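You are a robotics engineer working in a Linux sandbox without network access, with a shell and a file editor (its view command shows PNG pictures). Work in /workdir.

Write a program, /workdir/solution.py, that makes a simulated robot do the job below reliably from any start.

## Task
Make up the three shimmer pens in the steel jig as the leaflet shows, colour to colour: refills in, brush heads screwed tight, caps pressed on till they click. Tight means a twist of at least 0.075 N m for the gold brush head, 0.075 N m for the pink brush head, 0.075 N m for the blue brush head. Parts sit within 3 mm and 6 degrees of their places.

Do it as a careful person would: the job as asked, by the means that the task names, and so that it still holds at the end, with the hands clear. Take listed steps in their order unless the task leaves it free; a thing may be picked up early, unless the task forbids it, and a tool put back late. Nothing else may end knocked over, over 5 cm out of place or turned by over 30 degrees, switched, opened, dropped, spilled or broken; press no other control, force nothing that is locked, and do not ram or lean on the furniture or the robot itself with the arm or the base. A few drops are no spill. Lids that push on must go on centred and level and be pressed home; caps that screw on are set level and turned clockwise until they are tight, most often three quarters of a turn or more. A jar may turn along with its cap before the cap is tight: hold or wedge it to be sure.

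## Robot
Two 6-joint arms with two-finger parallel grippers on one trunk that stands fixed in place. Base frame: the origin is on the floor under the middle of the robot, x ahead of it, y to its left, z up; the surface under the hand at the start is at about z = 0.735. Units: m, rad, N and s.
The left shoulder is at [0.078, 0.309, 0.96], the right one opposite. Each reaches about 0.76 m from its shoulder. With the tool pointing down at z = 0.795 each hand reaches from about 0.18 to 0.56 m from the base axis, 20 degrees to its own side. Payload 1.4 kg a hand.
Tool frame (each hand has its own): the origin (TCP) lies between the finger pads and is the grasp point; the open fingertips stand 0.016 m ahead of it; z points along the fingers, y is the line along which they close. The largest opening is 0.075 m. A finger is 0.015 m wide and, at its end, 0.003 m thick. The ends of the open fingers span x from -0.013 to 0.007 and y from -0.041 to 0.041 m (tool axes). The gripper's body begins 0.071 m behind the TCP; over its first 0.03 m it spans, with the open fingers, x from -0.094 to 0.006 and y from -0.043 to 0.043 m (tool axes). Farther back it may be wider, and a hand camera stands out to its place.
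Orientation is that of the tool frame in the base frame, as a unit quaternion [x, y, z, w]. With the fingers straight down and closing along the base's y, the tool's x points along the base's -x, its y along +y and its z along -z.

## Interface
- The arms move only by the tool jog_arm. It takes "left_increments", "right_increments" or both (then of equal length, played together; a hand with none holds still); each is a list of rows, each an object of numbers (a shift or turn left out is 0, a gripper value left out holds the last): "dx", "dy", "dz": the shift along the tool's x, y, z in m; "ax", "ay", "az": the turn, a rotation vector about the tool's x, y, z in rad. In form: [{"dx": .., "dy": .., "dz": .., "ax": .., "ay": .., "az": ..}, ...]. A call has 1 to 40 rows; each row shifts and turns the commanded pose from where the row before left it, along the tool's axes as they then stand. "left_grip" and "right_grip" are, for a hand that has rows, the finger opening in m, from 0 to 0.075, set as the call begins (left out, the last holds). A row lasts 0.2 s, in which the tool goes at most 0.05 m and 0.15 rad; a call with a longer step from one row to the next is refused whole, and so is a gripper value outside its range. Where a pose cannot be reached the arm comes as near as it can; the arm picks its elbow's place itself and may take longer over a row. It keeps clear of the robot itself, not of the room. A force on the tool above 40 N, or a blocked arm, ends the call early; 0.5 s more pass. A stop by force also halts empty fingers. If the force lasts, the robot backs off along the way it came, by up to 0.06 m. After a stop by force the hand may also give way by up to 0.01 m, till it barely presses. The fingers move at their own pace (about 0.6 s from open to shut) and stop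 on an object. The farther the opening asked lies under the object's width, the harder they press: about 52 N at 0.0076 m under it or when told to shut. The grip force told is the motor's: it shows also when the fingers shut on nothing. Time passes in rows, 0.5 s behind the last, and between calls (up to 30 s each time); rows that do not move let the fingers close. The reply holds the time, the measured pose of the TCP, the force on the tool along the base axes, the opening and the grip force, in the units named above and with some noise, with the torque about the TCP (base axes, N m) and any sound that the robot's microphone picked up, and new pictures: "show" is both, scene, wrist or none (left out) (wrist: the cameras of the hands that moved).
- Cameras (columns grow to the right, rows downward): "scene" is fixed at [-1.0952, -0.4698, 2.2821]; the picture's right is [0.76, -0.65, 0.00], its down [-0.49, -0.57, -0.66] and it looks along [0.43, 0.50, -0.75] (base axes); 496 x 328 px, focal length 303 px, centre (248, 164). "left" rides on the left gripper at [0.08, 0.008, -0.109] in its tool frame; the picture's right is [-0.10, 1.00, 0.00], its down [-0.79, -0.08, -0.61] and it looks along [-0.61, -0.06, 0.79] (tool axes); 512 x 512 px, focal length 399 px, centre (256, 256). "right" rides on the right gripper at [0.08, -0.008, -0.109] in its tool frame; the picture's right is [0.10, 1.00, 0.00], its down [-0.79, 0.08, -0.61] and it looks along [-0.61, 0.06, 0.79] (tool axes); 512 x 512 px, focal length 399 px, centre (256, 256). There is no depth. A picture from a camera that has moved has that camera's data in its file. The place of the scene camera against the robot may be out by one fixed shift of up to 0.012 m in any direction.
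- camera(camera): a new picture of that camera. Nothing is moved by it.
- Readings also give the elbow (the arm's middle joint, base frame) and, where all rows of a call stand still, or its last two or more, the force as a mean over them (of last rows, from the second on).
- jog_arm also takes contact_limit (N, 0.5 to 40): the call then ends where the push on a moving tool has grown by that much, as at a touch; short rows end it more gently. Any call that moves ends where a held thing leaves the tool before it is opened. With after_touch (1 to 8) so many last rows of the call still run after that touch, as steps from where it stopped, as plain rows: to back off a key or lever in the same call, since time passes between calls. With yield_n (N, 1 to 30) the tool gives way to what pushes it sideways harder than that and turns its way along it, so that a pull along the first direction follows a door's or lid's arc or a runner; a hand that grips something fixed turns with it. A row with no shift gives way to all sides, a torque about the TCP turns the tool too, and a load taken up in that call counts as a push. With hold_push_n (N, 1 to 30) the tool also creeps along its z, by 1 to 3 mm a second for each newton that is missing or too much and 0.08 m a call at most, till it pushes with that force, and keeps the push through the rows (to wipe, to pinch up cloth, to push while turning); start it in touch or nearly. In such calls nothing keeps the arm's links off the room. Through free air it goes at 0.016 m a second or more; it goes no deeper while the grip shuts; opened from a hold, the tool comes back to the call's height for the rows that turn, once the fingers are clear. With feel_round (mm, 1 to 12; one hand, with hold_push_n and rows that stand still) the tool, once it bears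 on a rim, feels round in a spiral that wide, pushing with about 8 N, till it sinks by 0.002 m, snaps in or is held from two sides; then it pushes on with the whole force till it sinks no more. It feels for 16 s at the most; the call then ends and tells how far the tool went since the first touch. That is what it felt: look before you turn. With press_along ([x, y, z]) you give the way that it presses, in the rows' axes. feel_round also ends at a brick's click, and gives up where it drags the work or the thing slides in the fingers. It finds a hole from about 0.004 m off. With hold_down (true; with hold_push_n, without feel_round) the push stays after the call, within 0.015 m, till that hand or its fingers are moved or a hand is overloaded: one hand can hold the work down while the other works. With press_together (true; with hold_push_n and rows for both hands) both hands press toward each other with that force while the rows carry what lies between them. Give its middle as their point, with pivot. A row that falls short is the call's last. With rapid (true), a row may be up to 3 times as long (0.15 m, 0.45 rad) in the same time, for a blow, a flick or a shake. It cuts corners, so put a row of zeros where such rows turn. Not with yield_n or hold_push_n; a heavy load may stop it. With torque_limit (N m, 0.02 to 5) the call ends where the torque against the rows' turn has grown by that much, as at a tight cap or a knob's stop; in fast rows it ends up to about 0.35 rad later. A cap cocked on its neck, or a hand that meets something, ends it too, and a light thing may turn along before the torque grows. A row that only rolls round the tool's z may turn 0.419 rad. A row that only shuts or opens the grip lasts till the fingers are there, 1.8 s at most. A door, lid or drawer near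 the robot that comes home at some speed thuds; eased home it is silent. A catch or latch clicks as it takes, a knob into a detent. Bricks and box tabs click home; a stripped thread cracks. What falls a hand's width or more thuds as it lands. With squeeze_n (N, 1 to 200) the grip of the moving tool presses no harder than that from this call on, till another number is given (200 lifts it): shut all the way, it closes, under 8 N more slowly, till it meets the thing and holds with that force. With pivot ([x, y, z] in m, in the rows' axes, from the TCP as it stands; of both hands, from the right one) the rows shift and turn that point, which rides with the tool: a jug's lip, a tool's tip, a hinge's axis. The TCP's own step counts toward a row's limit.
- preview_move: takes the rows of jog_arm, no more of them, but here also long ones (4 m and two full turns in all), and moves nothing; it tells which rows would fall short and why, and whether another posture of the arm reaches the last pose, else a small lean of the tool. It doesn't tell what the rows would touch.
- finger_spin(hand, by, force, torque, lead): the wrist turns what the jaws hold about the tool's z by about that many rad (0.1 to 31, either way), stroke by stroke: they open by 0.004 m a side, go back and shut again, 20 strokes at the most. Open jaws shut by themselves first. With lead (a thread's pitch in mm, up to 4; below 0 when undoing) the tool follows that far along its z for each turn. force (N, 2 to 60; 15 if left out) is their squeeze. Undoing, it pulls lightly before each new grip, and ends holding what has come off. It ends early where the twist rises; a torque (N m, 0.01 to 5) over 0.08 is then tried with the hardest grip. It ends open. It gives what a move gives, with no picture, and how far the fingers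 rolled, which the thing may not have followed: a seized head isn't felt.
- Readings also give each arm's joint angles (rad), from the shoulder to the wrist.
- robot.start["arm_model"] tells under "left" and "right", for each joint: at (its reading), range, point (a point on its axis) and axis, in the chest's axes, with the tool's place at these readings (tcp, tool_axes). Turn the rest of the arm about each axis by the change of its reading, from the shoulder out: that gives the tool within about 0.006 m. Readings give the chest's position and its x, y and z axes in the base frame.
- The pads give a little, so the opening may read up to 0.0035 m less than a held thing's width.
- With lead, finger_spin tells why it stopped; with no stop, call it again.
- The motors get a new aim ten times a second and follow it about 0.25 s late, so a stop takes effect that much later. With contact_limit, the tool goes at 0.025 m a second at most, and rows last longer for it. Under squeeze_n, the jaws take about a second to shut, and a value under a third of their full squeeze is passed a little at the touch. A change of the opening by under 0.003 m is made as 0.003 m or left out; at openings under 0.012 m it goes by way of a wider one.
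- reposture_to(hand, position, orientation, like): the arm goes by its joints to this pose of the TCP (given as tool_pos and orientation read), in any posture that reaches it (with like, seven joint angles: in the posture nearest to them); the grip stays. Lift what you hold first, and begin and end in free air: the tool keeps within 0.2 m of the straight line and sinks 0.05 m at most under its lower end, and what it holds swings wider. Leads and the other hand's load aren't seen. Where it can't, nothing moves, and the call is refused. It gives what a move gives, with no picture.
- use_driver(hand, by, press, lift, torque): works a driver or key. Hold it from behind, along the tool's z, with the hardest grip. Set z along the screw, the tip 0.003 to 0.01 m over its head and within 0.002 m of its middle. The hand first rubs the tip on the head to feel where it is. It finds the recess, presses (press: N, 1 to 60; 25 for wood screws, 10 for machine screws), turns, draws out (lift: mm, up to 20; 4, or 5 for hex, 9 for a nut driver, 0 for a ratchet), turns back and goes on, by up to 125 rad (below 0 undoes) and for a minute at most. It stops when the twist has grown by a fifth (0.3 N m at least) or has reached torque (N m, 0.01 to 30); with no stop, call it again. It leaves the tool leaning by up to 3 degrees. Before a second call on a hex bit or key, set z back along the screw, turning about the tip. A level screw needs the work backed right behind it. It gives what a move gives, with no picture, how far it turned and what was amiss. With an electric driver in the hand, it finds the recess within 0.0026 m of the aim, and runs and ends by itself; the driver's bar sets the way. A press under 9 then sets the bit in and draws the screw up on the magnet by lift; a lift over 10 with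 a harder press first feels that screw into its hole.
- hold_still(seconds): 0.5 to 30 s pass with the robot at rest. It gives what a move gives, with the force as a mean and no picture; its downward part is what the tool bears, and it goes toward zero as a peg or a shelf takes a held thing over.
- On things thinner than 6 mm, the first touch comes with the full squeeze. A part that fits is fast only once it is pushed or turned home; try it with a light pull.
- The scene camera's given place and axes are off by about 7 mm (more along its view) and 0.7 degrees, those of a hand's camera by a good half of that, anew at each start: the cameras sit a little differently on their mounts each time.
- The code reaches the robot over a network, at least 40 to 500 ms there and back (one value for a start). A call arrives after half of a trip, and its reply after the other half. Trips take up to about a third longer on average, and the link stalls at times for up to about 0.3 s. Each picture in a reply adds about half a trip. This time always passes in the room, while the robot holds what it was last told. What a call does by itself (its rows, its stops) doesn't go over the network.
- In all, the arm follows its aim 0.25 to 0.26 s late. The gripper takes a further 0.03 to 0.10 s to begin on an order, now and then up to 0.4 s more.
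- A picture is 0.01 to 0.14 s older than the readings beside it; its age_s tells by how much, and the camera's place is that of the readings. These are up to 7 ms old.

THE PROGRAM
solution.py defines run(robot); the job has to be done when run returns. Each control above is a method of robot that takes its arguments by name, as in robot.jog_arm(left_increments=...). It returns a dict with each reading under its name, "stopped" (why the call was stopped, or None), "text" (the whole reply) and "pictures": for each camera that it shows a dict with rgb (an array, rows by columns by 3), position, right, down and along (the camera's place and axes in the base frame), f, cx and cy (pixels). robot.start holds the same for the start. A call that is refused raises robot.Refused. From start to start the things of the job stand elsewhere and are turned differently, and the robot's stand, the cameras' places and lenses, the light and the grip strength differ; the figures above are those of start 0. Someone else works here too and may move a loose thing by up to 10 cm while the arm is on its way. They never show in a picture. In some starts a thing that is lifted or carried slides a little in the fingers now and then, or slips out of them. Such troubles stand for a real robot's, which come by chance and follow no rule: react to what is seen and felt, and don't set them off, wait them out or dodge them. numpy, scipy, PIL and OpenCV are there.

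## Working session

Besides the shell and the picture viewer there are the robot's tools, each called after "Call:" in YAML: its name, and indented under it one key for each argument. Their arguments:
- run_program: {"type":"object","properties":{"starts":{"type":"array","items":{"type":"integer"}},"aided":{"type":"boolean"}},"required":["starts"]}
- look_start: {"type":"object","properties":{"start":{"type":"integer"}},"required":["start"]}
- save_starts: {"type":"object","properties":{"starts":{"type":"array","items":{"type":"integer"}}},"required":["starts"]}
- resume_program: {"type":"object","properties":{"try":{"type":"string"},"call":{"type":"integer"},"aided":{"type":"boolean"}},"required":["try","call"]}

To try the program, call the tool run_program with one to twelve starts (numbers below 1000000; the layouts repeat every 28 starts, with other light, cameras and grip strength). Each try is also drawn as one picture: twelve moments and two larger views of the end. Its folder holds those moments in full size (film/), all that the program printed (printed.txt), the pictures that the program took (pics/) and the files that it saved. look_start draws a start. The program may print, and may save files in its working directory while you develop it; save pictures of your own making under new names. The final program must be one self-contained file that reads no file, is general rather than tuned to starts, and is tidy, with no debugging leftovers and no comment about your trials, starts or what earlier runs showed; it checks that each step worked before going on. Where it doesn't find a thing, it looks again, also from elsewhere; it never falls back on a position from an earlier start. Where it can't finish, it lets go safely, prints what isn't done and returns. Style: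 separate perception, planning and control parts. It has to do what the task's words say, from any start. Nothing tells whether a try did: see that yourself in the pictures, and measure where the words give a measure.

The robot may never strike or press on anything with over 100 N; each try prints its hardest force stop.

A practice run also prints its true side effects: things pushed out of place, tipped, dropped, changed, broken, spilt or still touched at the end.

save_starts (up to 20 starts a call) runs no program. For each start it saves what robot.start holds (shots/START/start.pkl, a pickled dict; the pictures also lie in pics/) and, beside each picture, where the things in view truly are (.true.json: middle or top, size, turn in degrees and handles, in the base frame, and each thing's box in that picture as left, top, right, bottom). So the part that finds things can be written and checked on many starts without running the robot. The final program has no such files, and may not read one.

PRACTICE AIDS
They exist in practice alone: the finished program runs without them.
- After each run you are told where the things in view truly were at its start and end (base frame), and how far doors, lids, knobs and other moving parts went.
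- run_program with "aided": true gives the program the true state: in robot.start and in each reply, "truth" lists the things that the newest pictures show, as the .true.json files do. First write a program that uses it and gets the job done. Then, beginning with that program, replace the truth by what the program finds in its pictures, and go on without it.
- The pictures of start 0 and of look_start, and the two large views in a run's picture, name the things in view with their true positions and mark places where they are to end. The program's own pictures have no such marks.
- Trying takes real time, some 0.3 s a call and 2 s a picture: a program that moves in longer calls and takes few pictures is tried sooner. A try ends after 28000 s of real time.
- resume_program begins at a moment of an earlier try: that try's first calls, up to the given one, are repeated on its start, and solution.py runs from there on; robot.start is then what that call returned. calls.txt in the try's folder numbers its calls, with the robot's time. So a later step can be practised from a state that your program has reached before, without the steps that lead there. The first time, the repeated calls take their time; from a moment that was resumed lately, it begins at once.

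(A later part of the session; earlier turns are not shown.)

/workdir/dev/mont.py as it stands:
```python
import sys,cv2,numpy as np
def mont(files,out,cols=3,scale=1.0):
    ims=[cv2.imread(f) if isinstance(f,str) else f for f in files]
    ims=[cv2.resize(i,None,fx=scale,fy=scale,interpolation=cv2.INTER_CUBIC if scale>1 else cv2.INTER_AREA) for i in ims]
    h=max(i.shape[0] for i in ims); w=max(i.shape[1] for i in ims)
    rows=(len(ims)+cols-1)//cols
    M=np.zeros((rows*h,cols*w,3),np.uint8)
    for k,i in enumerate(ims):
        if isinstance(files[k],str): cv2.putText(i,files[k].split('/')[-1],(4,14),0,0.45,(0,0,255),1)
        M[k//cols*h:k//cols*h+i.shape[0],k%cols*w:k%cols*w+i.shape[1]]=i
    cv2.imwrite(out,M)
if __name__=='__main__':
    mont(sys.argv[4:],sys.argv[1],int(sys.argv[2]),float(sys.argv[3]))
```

```bash
cd /workdir; cat dev/src/04_perception.py | tail -n +331
```

```text
def fit_part(part, views, spread, blockers=(), reaches=(7, 4, 2.5, 2), pivot=None):
    """Fit a part's outline in some views; blockers are the solids that may hide it."""
    def marks(view, where):
        hiding = ([(piece, where, -0.0001) for piece in part.kind.pieces] + [(*solid, 0.0005) for solid in blockers]
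                  + [(*solid, 0.0) for solid in view.hands])
        for piece in part.kind.pieces:
            yield *outline(view, piece, where, hiding), part.colour if piece.paint == "body" else piece.paint
    return fit_pose(marks, views, part.pose, spread, part.middle if pivot is None else pivot, reaches, 0.012)


def fit_mount(shots, mount):
    """The camera's pose in the tool frame, from (picture, opening) pairs that show bare fingers."""
    openings = {View(picture, mount): opening for picture, opening in shots}

    def marks(view, where):
        for sign in (-1, 1):
            for edge in apply(where, (FINGER_EDGES + openings[view] / 2 * Y) * (1, sign, 1)):
                margin = 0.12 * (edge[1] - edge[0])
                points, normals = along_segments(view, edge[:1] + margin, edge[1:] - margin, 2.0)
                seen = view.within(view.project(points), 12)
                yield points[seen], -sign * normals[seen], "black"
    fit = fit_pose(marks, list(openings), np.eye(4), [0.004] * 3 + [0.006] * 3, mount[:3, 3], (24, 14, 8, 4, 2.5, 2))
    return inv(fit.pose) @ mount, fit.support


# ---- the jig and the mat ----

PLAN_CORNER, PLAN_STEP, PLAN_SHAPE = np.array([0.2, -0.7]), 0.002, (290, 700)


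def plan_map(views, paint, z):
    """A paint's likeness over a level plane as the views show it, and how many show each place."""
    cells = np.moveaxis(np.indices(PLAN_SHAPE), 0, -1)
    points = np.dstack([PLAN_CORNER + PLAN_STEP * cells, np.full(PLAN_SHAPE, z)])
    total, seen = np.zeros(PLAN_SHAPE, np.float32), np.zeros(PLAN_SHAPE, np.float32)
    for view in views:
        uv = view.project(points)
        shown = sample(view.open_map(), uv)
        total += shown * sample(view.paint_map(paint), uv)
        seen += shown
    return total / np.maximum(seen, 1), seen


def peaks(field, least):
    """The places of a plan map's tops."""
    field = cv2.GaussianBlur(field, (0, 0), 3)
    cells = np.argwhere((field >= cv2.dilate(field, np.ones((11, 11)))) & (field > least))
    return PLAN_CORNER + PLAN_STEP * cells[np.argsort(-field[tuple(cells.T)])[:12]]


def fit_jig(jig, views, spread, blockers=(), reaches=(9, 5, 2.5, 2)):
    """Fit the rims of the jig's colour tags and the near rims of its sockets."""
    def marks(view, where):
        hiding = [(*solid, 0.001) for solid in list(blockers) + view.hands]
        for colour, y in jig.sockets.items():
            tag, rim = apply(where, TAG_CORNERS + y * Y), apply(where, SOCKET_CORNERS + y * Y)
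            after = np.roll(rim, -1, axis=0)
            near = unit(rim + after - 2 * rim.mean(axis=0)) @ unit(view.eye - rim[0]) > 0.2
            for starts, ends, paint in ((tag[:-1], tag[1:], colour), (rim[near], after[near], "dark")):
                points, normals = along_segments(view, starts, ends, 2.5)
                seen = unhidden(view, points, hiding)
                yield points[seen], normals[seen], paint
    return fit_pose(marks, views, jig.pose, spread, jig.pose[:3, 3], reaches)


def find_jig(views, blockers=()):
    """The jig, known by its three tags in a row with a socket beside each; or None."""
    top = MAT_Z + JIG_HEIGHT
    tags = [peaks(plan_map(views, colour, top)[0], 0.3) for colour in COLOURS]
    best = None
    for places in itertools.product(*tags):
        places = np.array(places)
        middle = places.mean(axis=0)
        along = np.linalg.svd(places - middle)[2][0]
        steps = np.round((places - middle) @ along / SOCKET_PITCH)
        if sorted(steps) != [-1, 0, 1] or np.abs(middle + SOCKET_PITCH * np.outer(steps, along) - places).max() > 0.009:
            continue
        for sign in (-1, 1):
            turn = rot((azimuth(sign * along) - np.pi / 2) * Z)
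            jig = Jig(pose(np.r_[middle, top] - turn @ TAG_CORNERS.mean(axis=0), turn),
                      dict(zip(COLOURS, sign * steps * SOCKET_PITCH)))
            fit = fit_jig(jig, views, [0.01, 0.01, 0.0003, 0.001, 0.001, 0.1], blockers, (14, 9, 5, 2.5, 2))
            if fit.support > 0.55 and (best is None or fit.count > best[0]):
                best = fit.count, Jig(fit.pose, jig.sockets)


def find_mat(views):
    """The mat, as far as the views show it."""
    green, seen = plan_map(views, "mat", MAT_Z)
    green = cv2.morphologyEx(((green > 0.6) & (seen >= 1)).astype(np.uint8), cv2.MORPH_OPEN, np.ones((5, 5), np.uint8))
    extent = []
    for axis in (0, 1):
        lines = np.nonzero(green.sum(axis=1 - axis) >= 12)[0]
        extent.append(PLAN_CORNER[axis] + PLAN_STEP * (lines[[0, -1]] + (-1, 1)))
    return Mat(*np.transpose(extent))


# ---- the parts ----

def likeness(views, kind, colour, origins, axes):
    """How well parts so placed would explain the paints seen, about 0 to 1, and how much of
    them is seen, in whole views."""
    step = 1 + len(kind.heights) // 16
    heights, radii, paints = kind.heights[::step], kind.radii[::step], kind.paints[::step]
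    body, count = paints == "body", len(heights)
    across = np.r_[-0.6 * radii, 0 * radii, 0.6 * radii, -radii - 0.003, radii + 0.003, np.tile([-0.5, 0, 0.5], 2) * kind.radius]
    inside = np.arange(len(across)) < 3 * count
    own = np.r_[np.tile(body, 3), np.zeros(2 * count + 6, bool)]
    white = np.r_[np.zeros(count, bool), paints == "white", np.zeros(3 * count + 6, bool)]
    groups = np.array([own, white, inside & ~own, ~inside], np.float32)
    groups[3, -6:] = 2.0
    sums, weights, shown = 0.0, 0.0, 0.0
    for view in views:
        sight = view.eye - origins - axes * kind.length / 2
        distance = np.linalg.norm(sight, axis=1, keepdims=True)
        near = np.minimum(0.3 / distance, 1.5) * ramp(distance, 0.52, 0.42)
        cosine = np.abs((unit(sight) * axes).sum(axis=1, keepdims=True))
        beyond = (0.003 + radii[[0, -1]] * cosine) / np.sqrt(np.maximum(1 - cosine ** 2, 0.1))
        along = np.hstack([np.tile(heights, (len(origins), 5)),
                           np.repeat((0, kind.length) + beyond * (-1, 1), 3, axis=1)])
        uv = view.project(origins[:, None] + along[..., None] * axes[:, None]
                          + across[:, None] * unit(np.cross(axes, sight))[:, None])
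        racked = (axes[:, 2:] > 0.9) & (origins[:, 2:] + along < MAT_Z + 0.027) & (kind.length > 0.06)
        seen = sample(view.open_map(), uv) * near * ~racked
        like = sample(view.paint_map(colour), uv) * seen
        terms = like @ groups.T
        if white.any():
            terms[:, 1] = (sample(view.paint_map("white"), uv[:, white]) * seen[:, white]).sum(axis=1)
        sums, weights, shown = sums + terms, weights + seen @ groups.T, shown + seen.mean(axis=1)
    shares = sums / (weights + 0.3)
    worth = np.array([1.0 - 0.15 * white.any(), 0.15, -0.25, -0.9])
    return shares @ worth, shown


def guesses(views, kind, colour, mat, around, count):
    """The likeliest ways in which a part may lie or stand, within (place, radius) if given."""
    anchor = 0.013 if kind is HEAD else kind.length / 2
    pitches = (0.0, -NOSE_DOWN) if kind is HEAD else (0.0,)
    lying = [heading(yaw) * np.cos(pitch) + np.sin(pitch) * Z
             for pitch in pitches for yaw in np.arange(0, 2 * np.pi, 10 * DEG if kind.length > 0.06 else 15 * DEG)]
    origins, axes = [], []
    for height, ways, thin in ((kind.radius, lying, 2), (anchor, [Z, -Z][:1 + (kind is CAP)], 1)):
        cells = np.argwhere(plan_map(views, colour, MAT_Z + height)[0][::thin, ::thin] > 0.45) * thin
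        places = PLAN_CORNER + PLAN_STEP * cells
        places = places[places[:, 0] < mat.high[0]]
        if around:
            places = places[np.linalg.norm(places - around[0][:2], axis=1) < around[1]]
        places = np.c_[places, mat.floor(places) + height]
        origins += [places - anchor * way for way in ways]
        axes += [np.tile(way, (len(places), 1)) for way in ways]
    origins, axes = np.vstack(origins), np.vstack(axes)
    if not len(origins):
        return []
    score, shown = np.hstack([likeness(views, kind, colour, origins[i:i + 4000], axes[i:i + 4000])
                              for i in range(0, len(origins), 4000)])
    score, found = score * ramp(shown, -0.4, min(1.2, 0.5 * len(views))), []
    while len(found) < count and score.max() > 0.3:
        i = score.argmax()
        found.append(Part(kind, colour, axis_pose(origins[i], axes[i])))
        score[(np.linalg.norm(origins - origins[i], axis=1) < 0.025) & (axes @ axes[i] > 0.7)] = 0
    return found


def free_spread(part, shift, rise, tilt, spin=0.15):
    """How far a part may be off: round ones cannot be seen to turn about their axis."""
    along = np.outer(part.axis, part.axis)
    spread = np.diag(np.r_[shift, shift, rise, 0, 0, 0] ** 2)
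    spread[3:, 3:] = tilt ** 2 * (np.eye(3) - along) + (spin if part.kind.sides == 6 else 1e-4) ** 2 * along
    return spread


def resting_spread(part, shift, turn):
    """The same for a part at rest, whose height and slope a single view would only spoil."""
    return free_spread(part, shift, 0.0005, 0.01) if part.upright else [shift, shift, 0.0001, 0.002, 0.002, turn]


def band_evidence(views, cap):
    """From -1 to 1: whether a cap shows its metal band near the end where it should be, not the other."""
    heights = np.arange(-0.012, CAP.length + 0.0121, 0.001)
    sums, weight = np.zeros((2, len(heights))), np.zeros(len(heights))
    for view in views:
        sight = view.eye - cap.middle
        side = np.cross(cap.axis, unit(sight))
        angles = np.linspace(-0.9, 0.9, 7)[:, None]
        ring = CAP.radius * (np.cos(angles) * np.cross(unit(side), cap.axis) + np.sin(angles) * unit(side))
        uv = view.project(cap.at(heights[:, None])[:, None] + ring)
        seen = sample(view.open_map(), uv) * (side @ side) * (0.2 / np.linalg.norm(sight)) ** 2
        sums += [(sample(view.paint_map(paint), uv) * seen).sum(axis=1) for paint in (cap.colour, "metal")]
        weight += seen.sum(axis=1)
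    body, metal = sums / (weight + 0.5)

    def band(body, metal):
        return ((np.minimum(body[7:], body[:-7] + 0.6 * metal[3:-4]) - body[3:-4])[:24]).max()
    return band(body, metal) - band(body[::-1], metal[::-1])


def presence(views, part):
    """About 0 to 1: how surely the views show a part where it is thought to be."""
    score, shown = likeness(views, part.kind, part.colour, part.pose[None, :3, 3], part.axis[None])
    return score[0] * ramp(shown[0], -0.4, min(1.2, 0.5 * len(views)))


def likeliest(views, part, pivot, turns, shifts):
    """Of all these turns about a pivot and these shifts, what the views make of a part."""
    turns, shifts = np.moveaxis(list(itertools.product(turns, shifts)), 1, 0)
    rotations = Rotation.from_rotvec(turns.copy())
    origins = pivot + rotations.apply(part.at(0) - pivot) + shifts
    score = likeness(views, part.kind, part.colour, origins, rotations.apply(part.axis.copy()))[0]
    best = np.argmax(score - 0.1 * np.linalg.norm(turns, axis=1) - 3 * np.linalg.norm(shifts, axis=1))
    return Part(part.kind, part.colour, shifted(turned(part.pose, turns[best], pivot), shifts[best]))


def find_in_hand(views, part, tool):
    """A part that may have slid and tipped between the fingers."""
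    closing, pinch = tool[:3, 1], part.at((apply(tool, 0.008 * Z) - part.at(0)) @ part.axis)
    shifts = [0.002 * (i * part.axis + j * np.cross(part.axis, closing)) for i in range(-8, 9) for j in range(-4, 5)]
    return likeliest(views, part, pinch, np.outer(np.arange(-32, 33, 4) * DEG, closing), shifts)


def fit_in_hand(part, views, tool, blockers, sunk=False):
    """Fit a held part: it lies midway between the pads and flat on them, but may slide and tip along them.

    Once its lower end has sunk out of sight, the views cannot tell how far it has slid lengthwise.
    """
    closing = tool[:3, 1]
    level = turned(part.pose, swing(part.axis, part.axis - closing * (part.axis @ closing)), part.at(0))
    part = Part(part.kind, part.colour, shifted(level, closing * ((tool[:3, 3] - part.at(0)) @ closing)))
    part.square_to(closing)
    across = np.outer(closing, closing)
    aside = np.cross(closing, part.axis)
    spread = block_diag(0.0025 ** 2 * (np.eye(3) - 0.9 * across - 0.9995 * sunk * np.outer(part.axis, part.axis)),
                        0.05 ** 2 * across + 0.012 ** 2 * np.outer(aside, aside) + 1e-6 * np.eye(3))
    return fit_part(part, views, spread, blockers, (10, 5, 2.5, 2), part.at(0))


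def find_perched(views, part):
    """A part that may have stuck, cocked or proud, on the way to its place."""
    turns = np.array(list(itertools.product(range(-30, 31, 6), range(-30, 31, 6), [0]))) * DEG
    shifts = np.array(list(itertools.product((-3, 0, 3), (-3, 0, 3), (-3, 0, 3, 6, 10, 15, 20)))) / 1000
    return likeliest(views, part, part.at(0), turns, shifts)


def best_spin(part, views, blockers):
    """A six-sided part turned about its axis to have its edges where the views show steps in its shading."""
    if part.kind.sides != 6:
        return part
    outward = np.array([heading(angle * DEG) for angle in range(0, 360, 2)]) @ part.pose[:3, :3].T
    points = part.at(np.arange(0.008, 0.074, 0.003)[:, None, None]) + part.kind.profile[0][1][0][1] * outward
    votes = np.zeros(len(outward))
    for view in views:
        hiding = [(*solid, 0.001) for solid in list(blockers) + view.hands]
        seen = unhidden(view, points.reshape(-1, 3), hiding).reshape(points.shape[:2])
        shade = np.log(sample(view.rgb, view.project(points)) + 20)
        step = ((np.roll(shade, 2, axis=1) - np.roll(shade, -2, axis=1)) * seen[..., None]).mean(axis=0)
        sight = view.eye - part.middle
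        facing = outward @ unit(sight - part.axis * (sight @ part.axis))
        votes += np.sqrt(np.linalg.norm(step, axis=1)) * ramp(facing, 0.55, 0.8) / np.linalg.norm(sight) ** 2
    spin = wrap(2 * DEG * votes.reshape(6, -1).sum(axis=0).argmax(), 60 * DEG)
    return Part(part.kind, part.colour, part.pose @ pose(rotation=rot(spin * Z)))


def sightings(views, kind, colour, mat, blockers=(), around=None):
    """The places where a part may be, as (quality, part), the best first."""
    found = []
    for part in guesses(views, kind, colour, mat, around, 4):
        useful = [view for view in views if sample(view.open_map(), view.project(part.middle[None]))[0] > 0.5]
        useful = sorted(useful, key=lambda view: np.linalg.norm(view.eye - part.middle))[:4]
        for shift in (0.004, 0.001)[:1 + (kind is BARREL)]:
            part = best_spin(part, useful, blockers)
            fit = fit_part(part, useful, free_spread(part, shift, 0.002, 40 * shift, 0.03), blockers)
            part.pose = fit.pose
        grounded = (abs(part.bottom - mat.floor(part.middle)) < 0.008
                    and all(piece.distance(apply(inv(where), part.balls()[:, :3])).min() > 0 for piece, where in blockers))
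        banded = 0.15 * (band_evidence(useful, part) - 0.3) if kind is CAP else 0.0
        found.append(((presence(views, part) * (0.5 + 0.5 * fit.support) + banded) * grounded, part))
    return sorted(found, key=lambda sighting: -sighting[0])


def overlap(one, other):
    a, b = one.balls(), other.balls()
    return (np.linalg.norm(a[:, None, :3] - b[:, :3], axis=2) < 0.6 * (a[:, 3:] + b[:, 3])).any()


def find_parts(views, kinds, colour, mat, known=(), blockers=(), around=None):
    """The parts of one colour that best explain the views together, beside those known."""
    options = [[(quality, part) for quality, part in sightings(views, kind, colour, mat, blockers, around)
                if quality > 0.36 and not any(overlap(part, other) for other in known)] + [(0.25, None)]
               for kind in kinds]
    trace('options', colour, [[(round(float(q), 2), p and (p.middle[:2] * 1e3).round().tolist()) for q, p in o[:-1]] for o in options])  # DEV
    fitting = [choice for choice in itertools.product(*options)
               if not any(a and b and overlap(a, b) for (_, a), (_, b) in itertools.combinations(choice, 2))]
    return [part for _, part in max(fitting, key=lambda choice: sum(q for q, _ in choice)) if part]
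```

```bash
cd /workdir; cat dev/x0.py; cat dev/sum.sh; cat dev/ed.py; cat dev/du.py | head -80; cat dev/src/03_kinematics.py | sed -n 80,179p
```

```text
import pickle, time, traceback, sys, types
np.set_printoptions(precision=2,suppress=True,linewidth=190)
KINDS={k.name:k for k in (BARREL,REFILL,HEAD,CAP)}; KINDS.update({'pen'+k.name:f.pen for k,f in FITTINGS.items()})
ROBOT=[None]; T0=time.time(); LOGF=open('trace.txt','w',buffering=1)
class Counted:
    def __init__(s,robot,n=0): s._r=robot; s.n=n; s.start=robot.start; s.Refused=robot.Refused; s.truth={}; s.t=0; ROBOT[0]=s
    def __getattr__(s,name):
        f=getattr(s._r,name)
        def g(**k):
            s.n+=1; r=f(**k); s.t=r.get('time_s',s.t)
            if r.get('heard') or r.get('stopped'): trace('!!',name,r.get('heard'),r.get('stopped'))
            if r.get('truth'): s.truth={t['name']:t for t in r['truth']} if isinstance(r['truth'],list) else r['truth']
            return r
        return g
def trace(*a): print('%4d %4.0f'%(ROBOT[0].n,ROBOT[0].t),*a,file=LOGF)
def _reg():
    m=types.ModuleType(Bench.__module__); m.__dict__.update(globals()); sys.modules[Bench.__module__]=m
class _P(pickle.Pickler):
    def persistent_id(s,o):
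        if isinstance(o,Kind): return ('kind',[n for n,k in KINDS.items() if k is o][0])
        if isinstance(o,Counted): return ('robot',)
def mark(job,name):
    _reg(); reply=job.rig.reply; job.rig.reply=None
    _P(open(f'state_{name}.pkl','wb')).dump((job,ROBOT[0].n)); job.rig.reply=reply
    trace('CHECKPOINT',name,'wall %.0f cpu %.0f'%(time.time()-T0,time.process_time()))
def undump(robot,path):
    _reg(); c=Counted(robot)
    class U(pickle.Unpickler):
        def persistent_load(s,p): return KINDS[p[1]] if p[0]=='kind' else c
    job,c.n=U(open(path,'rb')).load(); job.rig.reply=robot.start
    return job
SN=[0]
def shot(view,name,parts=(),centre=None):
    scale=1.0 if centre is None else float(np.clip(np.linalg.norm(view.eye-centre)/0.1,1,3)); size=400
    im=cv2.resize(np.clip(view.rgb[...,::-1],0,255).astype('u1'),None,fx=scale,fy=scale,interpolation=cv2.INTER_CUBIC)
    for part in parts:
        for p,w in part.solids():
            cv2.polylines(im,[cv2.convexHull(((view.project(apply(w,p.points))*scale-0.5)*8).astype('i4'))],True,(0,0,255),1,cv2.LINE_AA,3)
    im=cv2.resize(im,(size,size)) if centre is None else cv2.getRectSubPix(im,(size,size),tuple(map(float,view.project(np.asarray(centre))*scale)))
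    if (view.camera[:3,1]@Z)>0: im=im[::-1,::-1].copy()
    SN[0]+=1; cv2.putText(im,'%s @%d'%(name,ROBOT[0].n),(4,36),0,0.6,(0,255,255),2); cv2.imwrite('snap%04d_%03d.jpg'%(ROBOT[0].n,SN[0]),im)
CASES=open('cases.pkl','wb')
def logview(view,arm):
    view.meta=dict(call=ROBOT[0].n,side=arm.side,tint=np.median(arm.tints,axis=0) if arm.tints else np.ones(3),hands=[(a.tool,a.opening) for a in arm.rig.arms],camera0=view.camera.copy(),q=arm.q.copy(),mount=arm.mount)
def _pt(p): return p and ([n for n,k in KINDS.items() if k is p.kind][0],p.colour,p.pose.copy())
def case(tag,views,part,bench):
    pickle.dump(dict(tag=tag,call=ROBOT[0].n,views=[dict(v.meta,camera=v.camera.copy(),doubt=v.doubt) for v in views],part=_pt(part),parts=[_pt(p) for p in bench.parts.values()],pens=[_pt(p) for p in bench.pens.values()],
        jig=(bench.jig.pose.copy(),bench.jig.sockets),stands=[w for _,w in bench.stands],mat=(bench.mat.low,bench.mat.high),joined=[(k.name,c) for k,c in bench.joined]),CASES); CASES.flush()
_run=run
def run(robot):
    try: _run(Counted(robot))
    except BaseException: trace('CRASH',traceback.format_exc()); raise
    finally: trace('END wall %.0f cpu %.0f'%(time.time()-T0,time.process_time()))
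#!/bin/bash
# sum.sh run-number : troubles per start
for d in $(ls -d /workdir/runs/$1_start* | sort -t t -k3 -n); do echo "== $(basename $d) $(grep END $d/trace.txt) missed $(grep -c MISSED $d/trace.txt) relays $(grep -c ' relay' $d/trace.txt)"; grep -E "TROUBLE|!!|REFUSED|CRASH" $d/trace.txt | grep -v "snap None" | awk '{n=$1; $1="";$2=""; if ($0!=last) {if (c>1) printf " x%d",c; if (last!="") printf "\n"; printf "   %s%s",n,substr($0,1,150); c=1; last=$0} else c++} END {if (c>1) printf " x%d",c; if (last!="") printf "\n"}' | sed 's/TROUBLE //'; done
def edit(f,*pairs):
    f=[g for g in __import__('glob').glob('/workdir/dev/src/'+f+'*')][0] if '/' not in f else f
    s=open(f).read()
    for a,b in pairs:
        assert s.count(a)==1,(f,s.count(a),a)
        s=s.replace(a,b)
    open(f,'w').write(s)
def between(f,start,end,new):
    """replace from the line starting with start up to (not including) end"""
    f=[g for g in __import__('glob').glob('/workdir/dev/src/'+f+'*')][0] if '/' not in f else f
    s=open(f).read(); assert s.count(start)==1,(start,s.count(start))
    i=s.index(start); j=s.index(end,i+len(start)) if end else len(s)
    open(f,'w').write(s[:i]+new+s[j:])
from lib import *
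import json,glob,pickle,sys
np.set_printoptions(precision=2,suppress=True,linewidth=170)
def loadpic(f):
    j=json.load(open(f.replace('.png','.json'))); p=dict(j); p['rgb']=cv2.imread(f)[...,::-1].copy(); return p
STARTS=(1,3,6,10,13,16,19,22,25,27)
def survey(s):
    d=pickle.load(open(f'/workdir/runs/019_start{s}/log.pkl','rb')); out={'left':[],'right':[]}
    for side in out:
        V=[v for v in d['views'] if 'rgb' in v and v['side']==side]
        col=np.median([v['colour'] for v in V if v['on_grid']],axis=0)
        for v in V:
            w=View(dict(rgb=v['rgb'],f=v['f'],cx=v['c'][0],cy=v['c'][1]),v['camera'].copy()); w.doubt=0.0002 if v['on_grid'] else np.inf
            w.rgb*=MAT_RGB/col; w.hands=hand_solids(v['tool'],v['opening']); out[side].append(w)
    return out,d['truth']
def to_true(views,shift):
    for v in views:
        v.camera=shifted(v.camera,shift); v.hands=[(p,shifted(w,shift)) for p,w in v.hands]
def draw(view,solids=(),pts=None,col=(255,255,255),im=None,scale=1):
    if im is None: im=cv2.resize(np.clip(view.rgb[...,::-1],0,255).astype('u1'),None,fx=scale,fy=scale,interpolation=cv2.INTER_CUBIC)
    for p,w in solids:
        P=apply(w,p.points)
        if ((P-view.eye)@view.camera[:3,2]).min()>0.01: cv2.polylines(im,[cv2.convexHull(((view.project(P)*scale-0.5)*8).astype('i4'))],True,col,1,cv2.LINE_AA,3)
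    if pts is not None:
        for u in view.project(pts)*scale: cv2.circle(im,(int(u[0]),int(u[1])),1,col,-1)
    return im
NAMES={'barrel':'pen barrel','refill':'shimmer refill','brush head':'brush head','cap':'pen cap'}
def true_survey(s):
    V,tr=survey(s); off=pickle.load(open('/workdir/dev/off.pkl','rb'))
    for side in V: to_true(V[side],-off[s,side])
    return V,tr
def true_part(tr,kind,colour,flip=1):
    t=tr[f'{colour} {NAMES[kind.name]}']; tilt=t['tilt']*DEG
    axis=Z*np.cos(tilt)+flip*heading((t['yaw']-90)*DEG)*np.sin(tilt)
    return Part(kind,colour,axis_pose(np.array(t['centre'])-axis*kind.length/2,axis))
def load_state(path):
    import lib,types
    m=types.ModuleType('<run_path>'); m.__dict__.update(lib.__dict__); sys.modules['<run_path>']=m
    K={k.name:k for k in (BARREL,REFILL,HEAD,CAP)}; K.update({'pen'+k.name:f.pen for k,f in FITTINGS.items()})
    class U(pickle.Unpickler):
        def persistent_load(s,p): return K[p[1]] if p[0]=='kind' else None
    return U(open(path,'rb')).load()[0]

def load_view(run,call,job,opening=OPEN):
    """rebuild a view from a saved picture with a checkpoint's calibration"""
    f=picfile(run,call); side=f.split('_')[-1][:-4]
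    arm=job.rig.left if side=='left' else job.rig.right
    p=loadpic(f); nominal=inv(arm.chain.rest_tool)@picture_pose(loadpic(f'{run}/pics/000_{side}.png'))
    q=arm.chain.inverse(picture_pose(p)@inv(nominal)); tool=arm.calibration.tool(q)
    v=View(p,tool@arm.mount); v.rgb/=np.median(arm.tints,axis=0); g=locate_on_grid(v)
    if g and g[1]<0.001: v.camera=g[0]; v.doubt=g[1]
    v.hands=hand_solids(v.camera@inv(arm.mount),opening); v.side=side
    return v

@functools.cache
def _picmap(run):
    calls=[int(l.split()[0]) for l in open(run+'/calls.txt') if l.split()[-1]=='camera']
    files=sorted((f for f in glob.glob(run+'/pics/*.png') if not f.split('/')[-1].startswith('000_')),key=lambda f:int(f.split('/')[-1].split('_')[0]))
    return dict(zip(calls[len(calls)-len(files):],files))
def picfile(run,call): return _picmap(run)[call]

KINDS={k.name:k for k in (BARREL,REFILL,HEAD,CAP)}; KINDS.update({'pen'+k.name:f.pen for k,f in FITTINGS.items()})
def cases(run,tags=None):
    f=open(run+'/cases.pkl','rb'); out=[]
    while True:
        try: c=pickle.load(f)
        except Exception: return out
        c['run']=run
        if tags is None or c['tag'] in tags: out.append(c)
def unpack(c):
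    """views, part, bench"""
    pt=lambda t: t and Part(KINDS[t[0]],t[1],t[2].copy())
    views=[]
    for m in c['views']:
        v=View(loadpic(picfile(c['run'],m['call'])),m['camera'].copy()); v.rgb/=m['tint']; v.doubt=m['doubt']; v.side=m['side']; v.meta=m
        sh=(m['camera']-m['camera0'])[:3,3]; v.hands=[s for t,o in m['hands'] for s in hand_solids(shifted(t,sh),o)]; views.append(v)
    b=Bench(None); b.mat=Mat(*c['mat']); b.jig=Jig(c['jig'][0].copy(),c['jig'][1]); b.stands=[(STAND,w) for w in c['stands']]
    b.parts={(p.kind,p.colour):p for p in map(pt,c['parts'])}; b.pens={p.colour:p for p in map(pt,c['pens'])}; b.joined={(KINDS[k],h) for k,h in c['joined']}
    part=pt(c['part'])
    if c['tag']=='take': part=b.parts[part.kind,part.colour]


class Calibration:
    """Where a tool truly is in the world for given joint readings, learnt from pictures.

    The unknowns: the pose of the arm's base, six joint offsets and the give of two wrist joints
    under the hand's weight.
    """
    SPREAD = np.r_[0.02, 0.02, 0.006, 0.012, 0.015, 0.02, 0.015, 0.015, 0.015, 0.06, 0.06, 0.06,
                   0.003, 0.003]
    USUAL = np.r_[np.zeros(12), 0.007, 0.007]
    BACKLASH = np.array([0.0025, 0.0, 0.0, 0.0028, 0.0034, 0.0022])
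    NOISE = np.r_[[0.0006] * 3, [0.002] * 3]
    HAND_WEIGHT, HAND_MIDDLE = 12.0, np.array([-0.04, 0.0, -0.115])

    def __init__(self, chain):
        self.chain = chain
        self.values = self.USUAL.copy()
        self.covariance = np.diag(self.SPREAD ** 2)
        self.sightings = []
        self.last_miss = None

    def _terms(self, q, lead):
        """The joints' turn by backlash, with the aim leading them so far, and the weight's torque on them."""
        torque = -self.HAND_WEIGHT * self.chain.jacobian(q, self.HAND_MIDDLE)[2]
        return self.BACKLASH * np.tanh((torque - STIFFNESS * lead) / 0.2), torque

    def _model(self, q, slack, torque):
        """The modelled tool pose and its derivatives by the unknowns."""
        true = q + slack + self.values[6:12]
        true[3:5] += self.values[12:] * torque[3:5]
        tool, points, axes = self.chain.frames(true)
        foot = self.chain.points[0]
        base = shifted(turned(np.eye(4), self.values[3:6], foot), self.values[:3])
        joints = np.vstack([np.cross(axes, tool[:3, 3] - points).T, axes.T])
        tilt = np.vstack([np.cross(np.eye(3), tool[:3, 3] - foot).T, np.eye(3)])
        return base @ tool, np.hstack([np.eye(6)[:, :3], tilt, joints, joints[:, 3:5] * torque[3:5]])

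    def tool(self, q, lead=0.0):
        tool = self._model(q, *self._terms(q, lead))[0]
        if self.last_miss is None:
            return tool
        where, miss = self.last_miss
        return tool @ from_twist(miss * np.exp(-np.sum((q - where) ** 2) / 0.35 ** 2))

    def joints(self, tool, lead=0.0):
        """The joint readings at which the tool truly has this pose, or None."""
        q = self.chain.inverse(shifted(tool, -self.values[:3]))
        if q is None:
            q = self.chain.inverse(shifted(tool, -0.04 * unit((tool[:3, 3] - self.chain.points[0]) * (1, 1, 0))))
        for _ in range(3):
            if q is None:
                break
            q = self.chain.inverse(tool @ inv(self.tool(q, lead)) @ self.chain.forward(q))
        return q

    def learn(self, q, lead, tool, doubt):
        """Take in that the tool was seen at this pose, give or take whole cells of the grid.

        Gives the pose in its likeliest cell, or None if it is too unsure or too far off.
        """
        terms = self._terms(q, lead)
        model, derivatives = self._model(q, *terms)
        noise = self.NOISE * np.hypot(1, doubt / 0.0003)
        scatter = derivatives @ self.covariance @ derivatives.T + np.diag(noise ** 2)
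        miss = pose_gap(model, tool)
        likely = scatter[:2, 2:] @ np.linalg.solve(scatter[2:, 2:], miss[2:])
        cells = np.r_[likely + wrap(miss[:2] - likely, GRID_PITCH) - miss[:2], 0]
        tool, miss = shifted(tool, cells), miss + np.r_[cells, 0, 0, 0]
        if doubt > 0.001 or miss @ np.linalg.solve(scatter, miss) > 400:
            return None
        near = [s for s in self.sightings if np.abs(s[0] - q).max() < 0.08]
        if len(near) >= 2:
            self.sightings = [s for s in self.sightings if s is not near[0]]
        self.sightings = self.sightings[-60:] + [(q.copy(), terms, tool, noise)]
        for _ in range(3 if len(self.sightings) < 6 else 1):
            self._refit()
        self.pin(q, lead, tool)
        return tool

    def pin(self, q, lead, tool):
        """Have the model give this very pose at these readings."""
        self.last_miss = q.copy(), to_twist(inv(self._model(q, *self._terms(q, lead))[0]) @ tool)

    def _refit(self):
        rows, misses = [np.diag(1 / self.SPREAD)], [(self.USUAL - self.values) / self.SPREAD]
        for q, terms, seen, noise in self.sightings:
            model, derivatives = self._model(q, *terms)
            miss = pose_gap(model, seen) / noise
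            trust = 1 / np.sqrt(1 + miss @ miss / 30) if len(self.sightings) >= 6 else 1.0
            rows.append(trust * derivatives / noise[:, None])
            misses.append(trust * miss)
        rows = np.vstack(rows)
        self.covariance = np.linalg.inv(rows.T @ rows)
        self.values += self.covariance @ rows.T @ np.concatenate(misses)

    def move_world(self, shift):
        """Count the grid's cells from another crossing."""
        self.values[:3] += shift
        self.sightings = [(q, terms, shifted(tool, shift), noise) for q, terms, tool, noise in self.sightings]
```

```bash
cd /workdir; dev/sum.sh 033; awk '$1>=1040 && $1<=1180' runs/033_start52/trace.txt | cut -c1-220; ls runs/033_start52 | grep -E "snap1(0[5-9]|1[0-5])"
```

```text
== 033_start28 1350 2436 END wall 1367 cpu 142 missed 0 relays 5
   1062  !! jog_arm None stopped in row 9 (right hand): the held thing left the tool; the commanded pose is now the measured one
   1063  cap gold the right arm was stopped in row 9 (right hand): the held thing left the tool; the commanded pose is now the measured one
== 033_start29 1307 1984 END wall 1220 cpu 132 missed 1 relays 4
== 033_start30 1539 2372 END wall 1380 cpu 159 missed 0 relays 8
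   1155  cap gold the gold cap is no longer where it was x2
== 033_start42 1550 2282 END wall 1406 cpu 148 missed 4 relays 6
   1123  cap gold the gold cap is no longer where it was
== 033_start48 1452 2108 END wall 1301 cpu 143 missed 2 relays 5
== 033_start49 1337 1976 END wall 1218 cpu 136 missed 0 relays 3
   839  brush head blue the blue brush head cannot be seated as it is held
== 033_start50 2657 3456 END wall 1832 cpu 308 missed 0 relays 3
   789  brush head pink the pink brush head is not to be seen x10
== 033_start51 1297 1978 END wall 1229 cpu 126 missed 0 relays 2
== 033_start52 1414 2400 END wall 1379 cpu 139 missed 1 relays 5
   1102  !! jog_arm None stopped in row 3 (right hand): the held thing left the tool; the commanded pose is now the measured one
   1103  cap gold the right arm was stopped in row 3 (right hand): the held thing left the tool; the commanded pose is now the measured one
== 033_start53 1557 2574 END wall 1503 cpu 153 missed 3 relays 4
   316  refill blue the blue refill does not sit in its place
   1143  !! jog_arm None stopped in row 14 (left hand): the held thing left the tool; the commanded pose is now the measured one
   1144  brush head blue the left arm was stopped in row 14 (left hand): the held thing left the tool; the commanded pose is now the measured one
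== 033_start54 1450 2615 END wall 1448 cpu 144 missed 2 relays 6
   333  refill pink the pink refill does not sit in its place
   1119  cap gold the gold cap is no longer where it was
== 033_start55 1705 2461 END wall 1490 cpu 150 missed 11 relays 4
   865  brush head pink the pink brush head does not find its way in
1042 1824  on pen True ['0.98', '1.00/54 d0.17[-0.01 -0.01  0.  ]'] 0.72 height 76.4
1042 1824 CHECKPOINT head_blue wall 1088 cpu 98
1050 1838 options gold [[(0.56, [650.0, -289.0]), (0.4, [653.0, -285.0])]]
1050 1838 relay gold cap right [ 650.5  -288.71  751.54] [ 0.24  0.97 -0.  ] cost 0.95 lean -144 open 0.061 [ 396.   -308.    752.16]
1054 1844  pre True support 0.87 presence 0.93 [ -0.73  -0.09  -0.01  -0.     0.   -19.02]
1062 1856  settled [ 1.27 -0.68  1.25 29.24  4.75  9.71]
1063 1859  width 0.0427
1083 1887 options gold [[(0.83, [402.0, -308.0]), (0.42, [403.0, -303.0])]]
1083 1887 direct gold cap right [ 402.41 -308.45  751.56] [ 0.05  1.   -0.03] cost 0.00 lean 60 open 0.039 
1087 1896  pre True support 0.98 presence 0.46 [ 0.16  0.09 -0.01  0.11  0.02 22.22]
1101 1921  settled [ -7.92  -8.88 -11.08 -19.15  35.43 -14.65]
1102 1924 !! jog_arm None stopped in row 3 (right hand): the held thing left the tool; the commanded pose is now the measured one
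1103 1925 TROUBLE cap gold the right arm was stopped in row 3 (right hand): the held thing left the tool; the commanded pose is now the measured one
1114 1940 options gold [[(0.84, [397.0, -314.0]), (0.45, [397.0, -307.0])]]
1114 1940 direct gold cap right [ 397.46 -313.73  751.4 ] [ 0.05  1.   -0.03] cost 0.00 lean 59 open 0.039 
1118 1949  pre True support 0.91 presence 0.45 [ 0.23  0.22 -0.    0.1   0.02 20.3 ]
1123 1957  settled [ -0.27   0.11   0.19 -15.16  -7.85   3.78]
1124 1959  width 0.0205
1134 1978   sight pen ['0.95', '0.80/102 dinf[ 0.54 -0.94 -0.09]', '0.84/156 d0.35[-0.29 -0.17  0.7 ]'] part 0.93 235 [ -0.84  -0.46   0.43  13.11 -23.49   0.87]
1141 1987   sight pen ['0.96', '0.77/126 dinf[ 0.21 -0.25  0.21]', '0.84/157 d0.35[-0.12 -0.13  0.82]'] part 0.96 248 [ 0.06 -0.02 -0.06 -4.33  3.2  -0.01]
1141 1987    gap [-0.16  0.7  -0.01  0.   -0.   -0.  ] height 4.2
1145 1991   sight pen ['0.91', '0.80/131 dinf[-0.31  0.39 -0.14]', '0.82/146 d0.35[-0.25 -0.16  0.76]'] part 0.95 242 [ 0.01 -0.03 -0.   -0.04 -0.15  0.  ]
1145 1991    dipped [-0.63 -1.31 -5.24]
1150 1997   sight pen ['0.88', '0.75/130 dinf[ 0.19 -0.29  0.92]', '0.77/114 d0.34[-0.55 -0.22  0.56]'] part 0.89 214 [ -0.66  -0.47  -0.48 -28.87  42.74  -0.05]
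1150 1997    gap [  0.26   1.55  -0.    12.72 -30.18  -0.  ] height 4.4
1153 2000   sight pen ['0.89', '0.72/126 dinf[-0.09  0.13  0.12]', '0.79/118 d0.35[-0.47 -0.21  0.62]'] part 0.87 205 [ 0.05  0.03 -0.06 -4.46  7.08  0.18]
1153 2000    gap [  0.23   0.62  -0.57  12.35 -44.55  -0.  ] height 5.1
1157 2003   sight pen ['0.85', '0.78/134 d0.88[ 0.77 -1.31  1.13]', '0.82/113 d0.35[-0.41 -0.2   0.68]'] part 0.88 206 [ 0.41  0.29 -0.09  0.38  2.36 -0.08]
1157 2003    dipped [-0.65 -0.87 -2.97]
1157 2003   lowered, over release by 4.0
1159 2009   lowered, over release by -2.8
1164 2013  rest ['0.99', '0.93/103 dinf[ 1.03 -1.64 -0.49]', '0.82/97 d0.34[-0.57 -0.24  0.68]'] 0.93 262 [ 0.09 -0.38 -0.34] [-0.01 -0.01  1.  ]
1164 2013  work right lean 21 sweep 0
1171 2028  on pen True ['0.86', '0.84/77 d0.21[0.02 0.12 0.11]'] 0.91 height 99.4
1179 2040 !! jog_arm snap None
1179 2040   pressed 9 [7.7, 5.3, 10.5] 1
snap1050_066.jpg
snap1050_067.jpg
snap1054_068.jpg
snap1083_069.jpg
snap1083_070.jpg
snap1087_071.jpg
snap1114_072.jpg
snap1114_073.jpg
snap1118_074.jpg
snap1134_075.jpg
snap1134_076.jpg
```

```bash
cd /workdir/dev; R=../runs/033_start52; OMP_NUM_THREADS=1 python mont.py /tmp/v.jpg 3 1.0 $R/snap1083_069.jpg $R/snap1083_070.jpg $R/snap1087_071.jpg $R/snap1114_072.jpg $R/snap1114_073.jpg $R/snap1118_074.jpg; sed -n 1086,1104p $R/calls.txt | cut -c1-150
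```

```text
1086 1895.7 s reposture_to
1087 1896.0 s camera
1088 1898.8 s jog_arm
1089 1899.8 s jog_arm
1090 1902.3 s jog_arm
1091 1903.3 s jog_arm
1092 1905.8 s jog_arm
1093 1906.8 s jog_arm
1094 1909.4 s jog_arm
1095 1910.3 s jog_arm
1096 1912.9 s jog_arm
1097 1913.9 s jog_arm
1098 1916.5 s jog_arm
1099 1917.5 s jog_arm
1100 1920.0 s jog_arm
1101 1921.0 s jog_arm
1102 1923.7 s jog_arm
1103 1924.6 s reposture_to
1104 1926.2 s jog_arm
```

View /tmp/v.jpg

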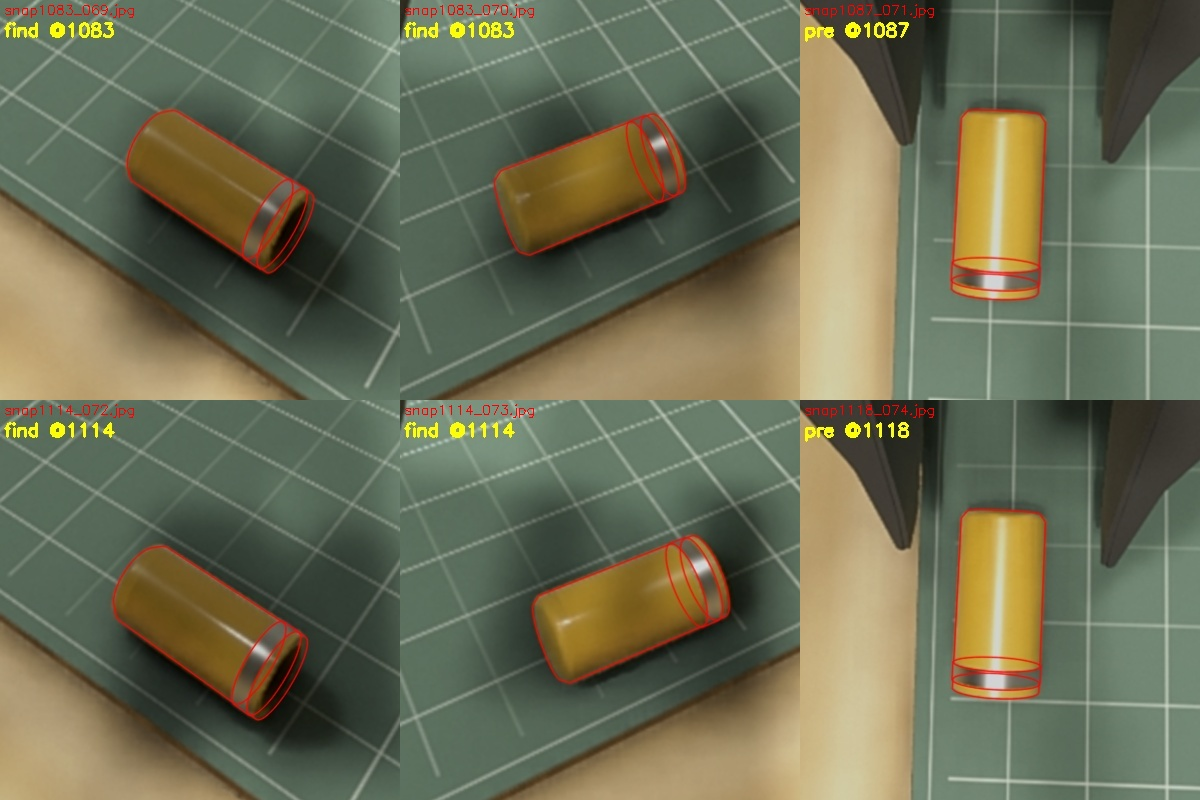

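```bash
cd /workdir; cat runs/03[23]_start*/trace.txt | grep settled | sed 's/.*\[//; s/\]//' | python -c "
import sys,numpy as np
a=np.array([[float(x) for x in l.split()] for l in sys.stdin]); n=np.linalg.norm(a[:,:3],axis=1); print(len(n),np.percentile(n,[50,90,99]),np.sort(n)[-10:])"; awk '$1>=725 && $1<=935' runs/033_start55/trace.txt | grep -v "sight pen" | cut -c1-140
```

```text
342 [0.89585151 1.41165679 7.39078788] [ 3.7826578   4.13817593  4.3019298   4.31636421  4.94872711  7.35665685
  7.41450605  8.83691123  9.23868497 16.25875764]
 729 1063    dipped [-0.42 -0.18 -1.54]
 729 1063    MISSED
 740 1074    gap [-1.18 -3.11  0.08 -0.    0.   -0.  ] height 1.9
 748 1081    gap [-1.81 -0.53 -0.    0.    0.   -0.  ] height 2.8
 751 1083    gap [ 1.51  0.57  2.79  0.   -0.   -0.  ] height -0.8
 759 1090    gap [ 1.09 -0.55  1.09 -0.   -0.    0.  ] height 0.9
 762 1092    gap [ 0.32 -0.1   0.13 -0.   -0.    0.05] height 1.9
 768 1098    dipped [ 0.19  0.17 -2.32]
 768 1098    MISSED
 780 1109    gap [ 0.27  0.1  -0.   -0.    0.    0.  ] height 3.2
 788 1117    dipped [-0.72 -0.87 -1.3 ]
 788 1117    MISSED
 797 1126    gap [-1.99 -2.18 -0.02 -0.    0.   -0.  ] height 2.9
 803 1131    gap [-0.84 -2.67 -0.01 -0.    0.   -0.  ] height 2.7
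 808 1135    gap [-1.51  2.07 -0.    0.    0.    0.  ] height 3.3
 816 1142    gap [ 0.92 -2.22 -0.   -0.    0.   -0.  ] height 2.1
 819 1144    gap [-0.11  0.14 -0.    0.    0.    0.  ] height 2.1
 827 1152    dipped [-0.48  0.3  -1.44]
 827 1152    MISSED
 839 1164    gap [-3.1  -0.19 -0.   -0.    0.8   0.  ] height 4.4
 848 1173    gap [ 0.23 -0.69 -4.63 -0.    0.   -0.  ] height 9.1
 852 1176    gap [ 0.72 -1.01 -0.   -0.    0.   -0.  ] height 4.1
 855 1177    gap [ 0.19 -0.25 -0.   -0.    0.    0.  ] height 3.8
 863 1185    dipped [-0.11 -0.6  -1.62]
 863 1185    MISSED
 865 1188 TROUBLE brush head pink the pink brush head does not find its way in
 887 1218    gap [ 0.38  0.91 -0.    2.53 -0.    0.  ] height 2.9
 893 1224    dipped [-0.66 -1.17 -3.99]
 899 1230    gap [-0.43  0.01 -0.    0.   -0.    0.  ] height 2.2
 907 1237    dipped [ 1.27  0.08 -0.98]
 907 1237    MISSED
 914 1244    gap [-1.02 -0.02 -0.    0.   -0.   -0.  ] height 3.3
 917 1245    gap [-0.19 -0.    0.3   4.47 -2.56 -0.  ] height 1.7
 925 1253    dipped [ 0.58  0.53 -1.13]
 925 1253    MISSED
```

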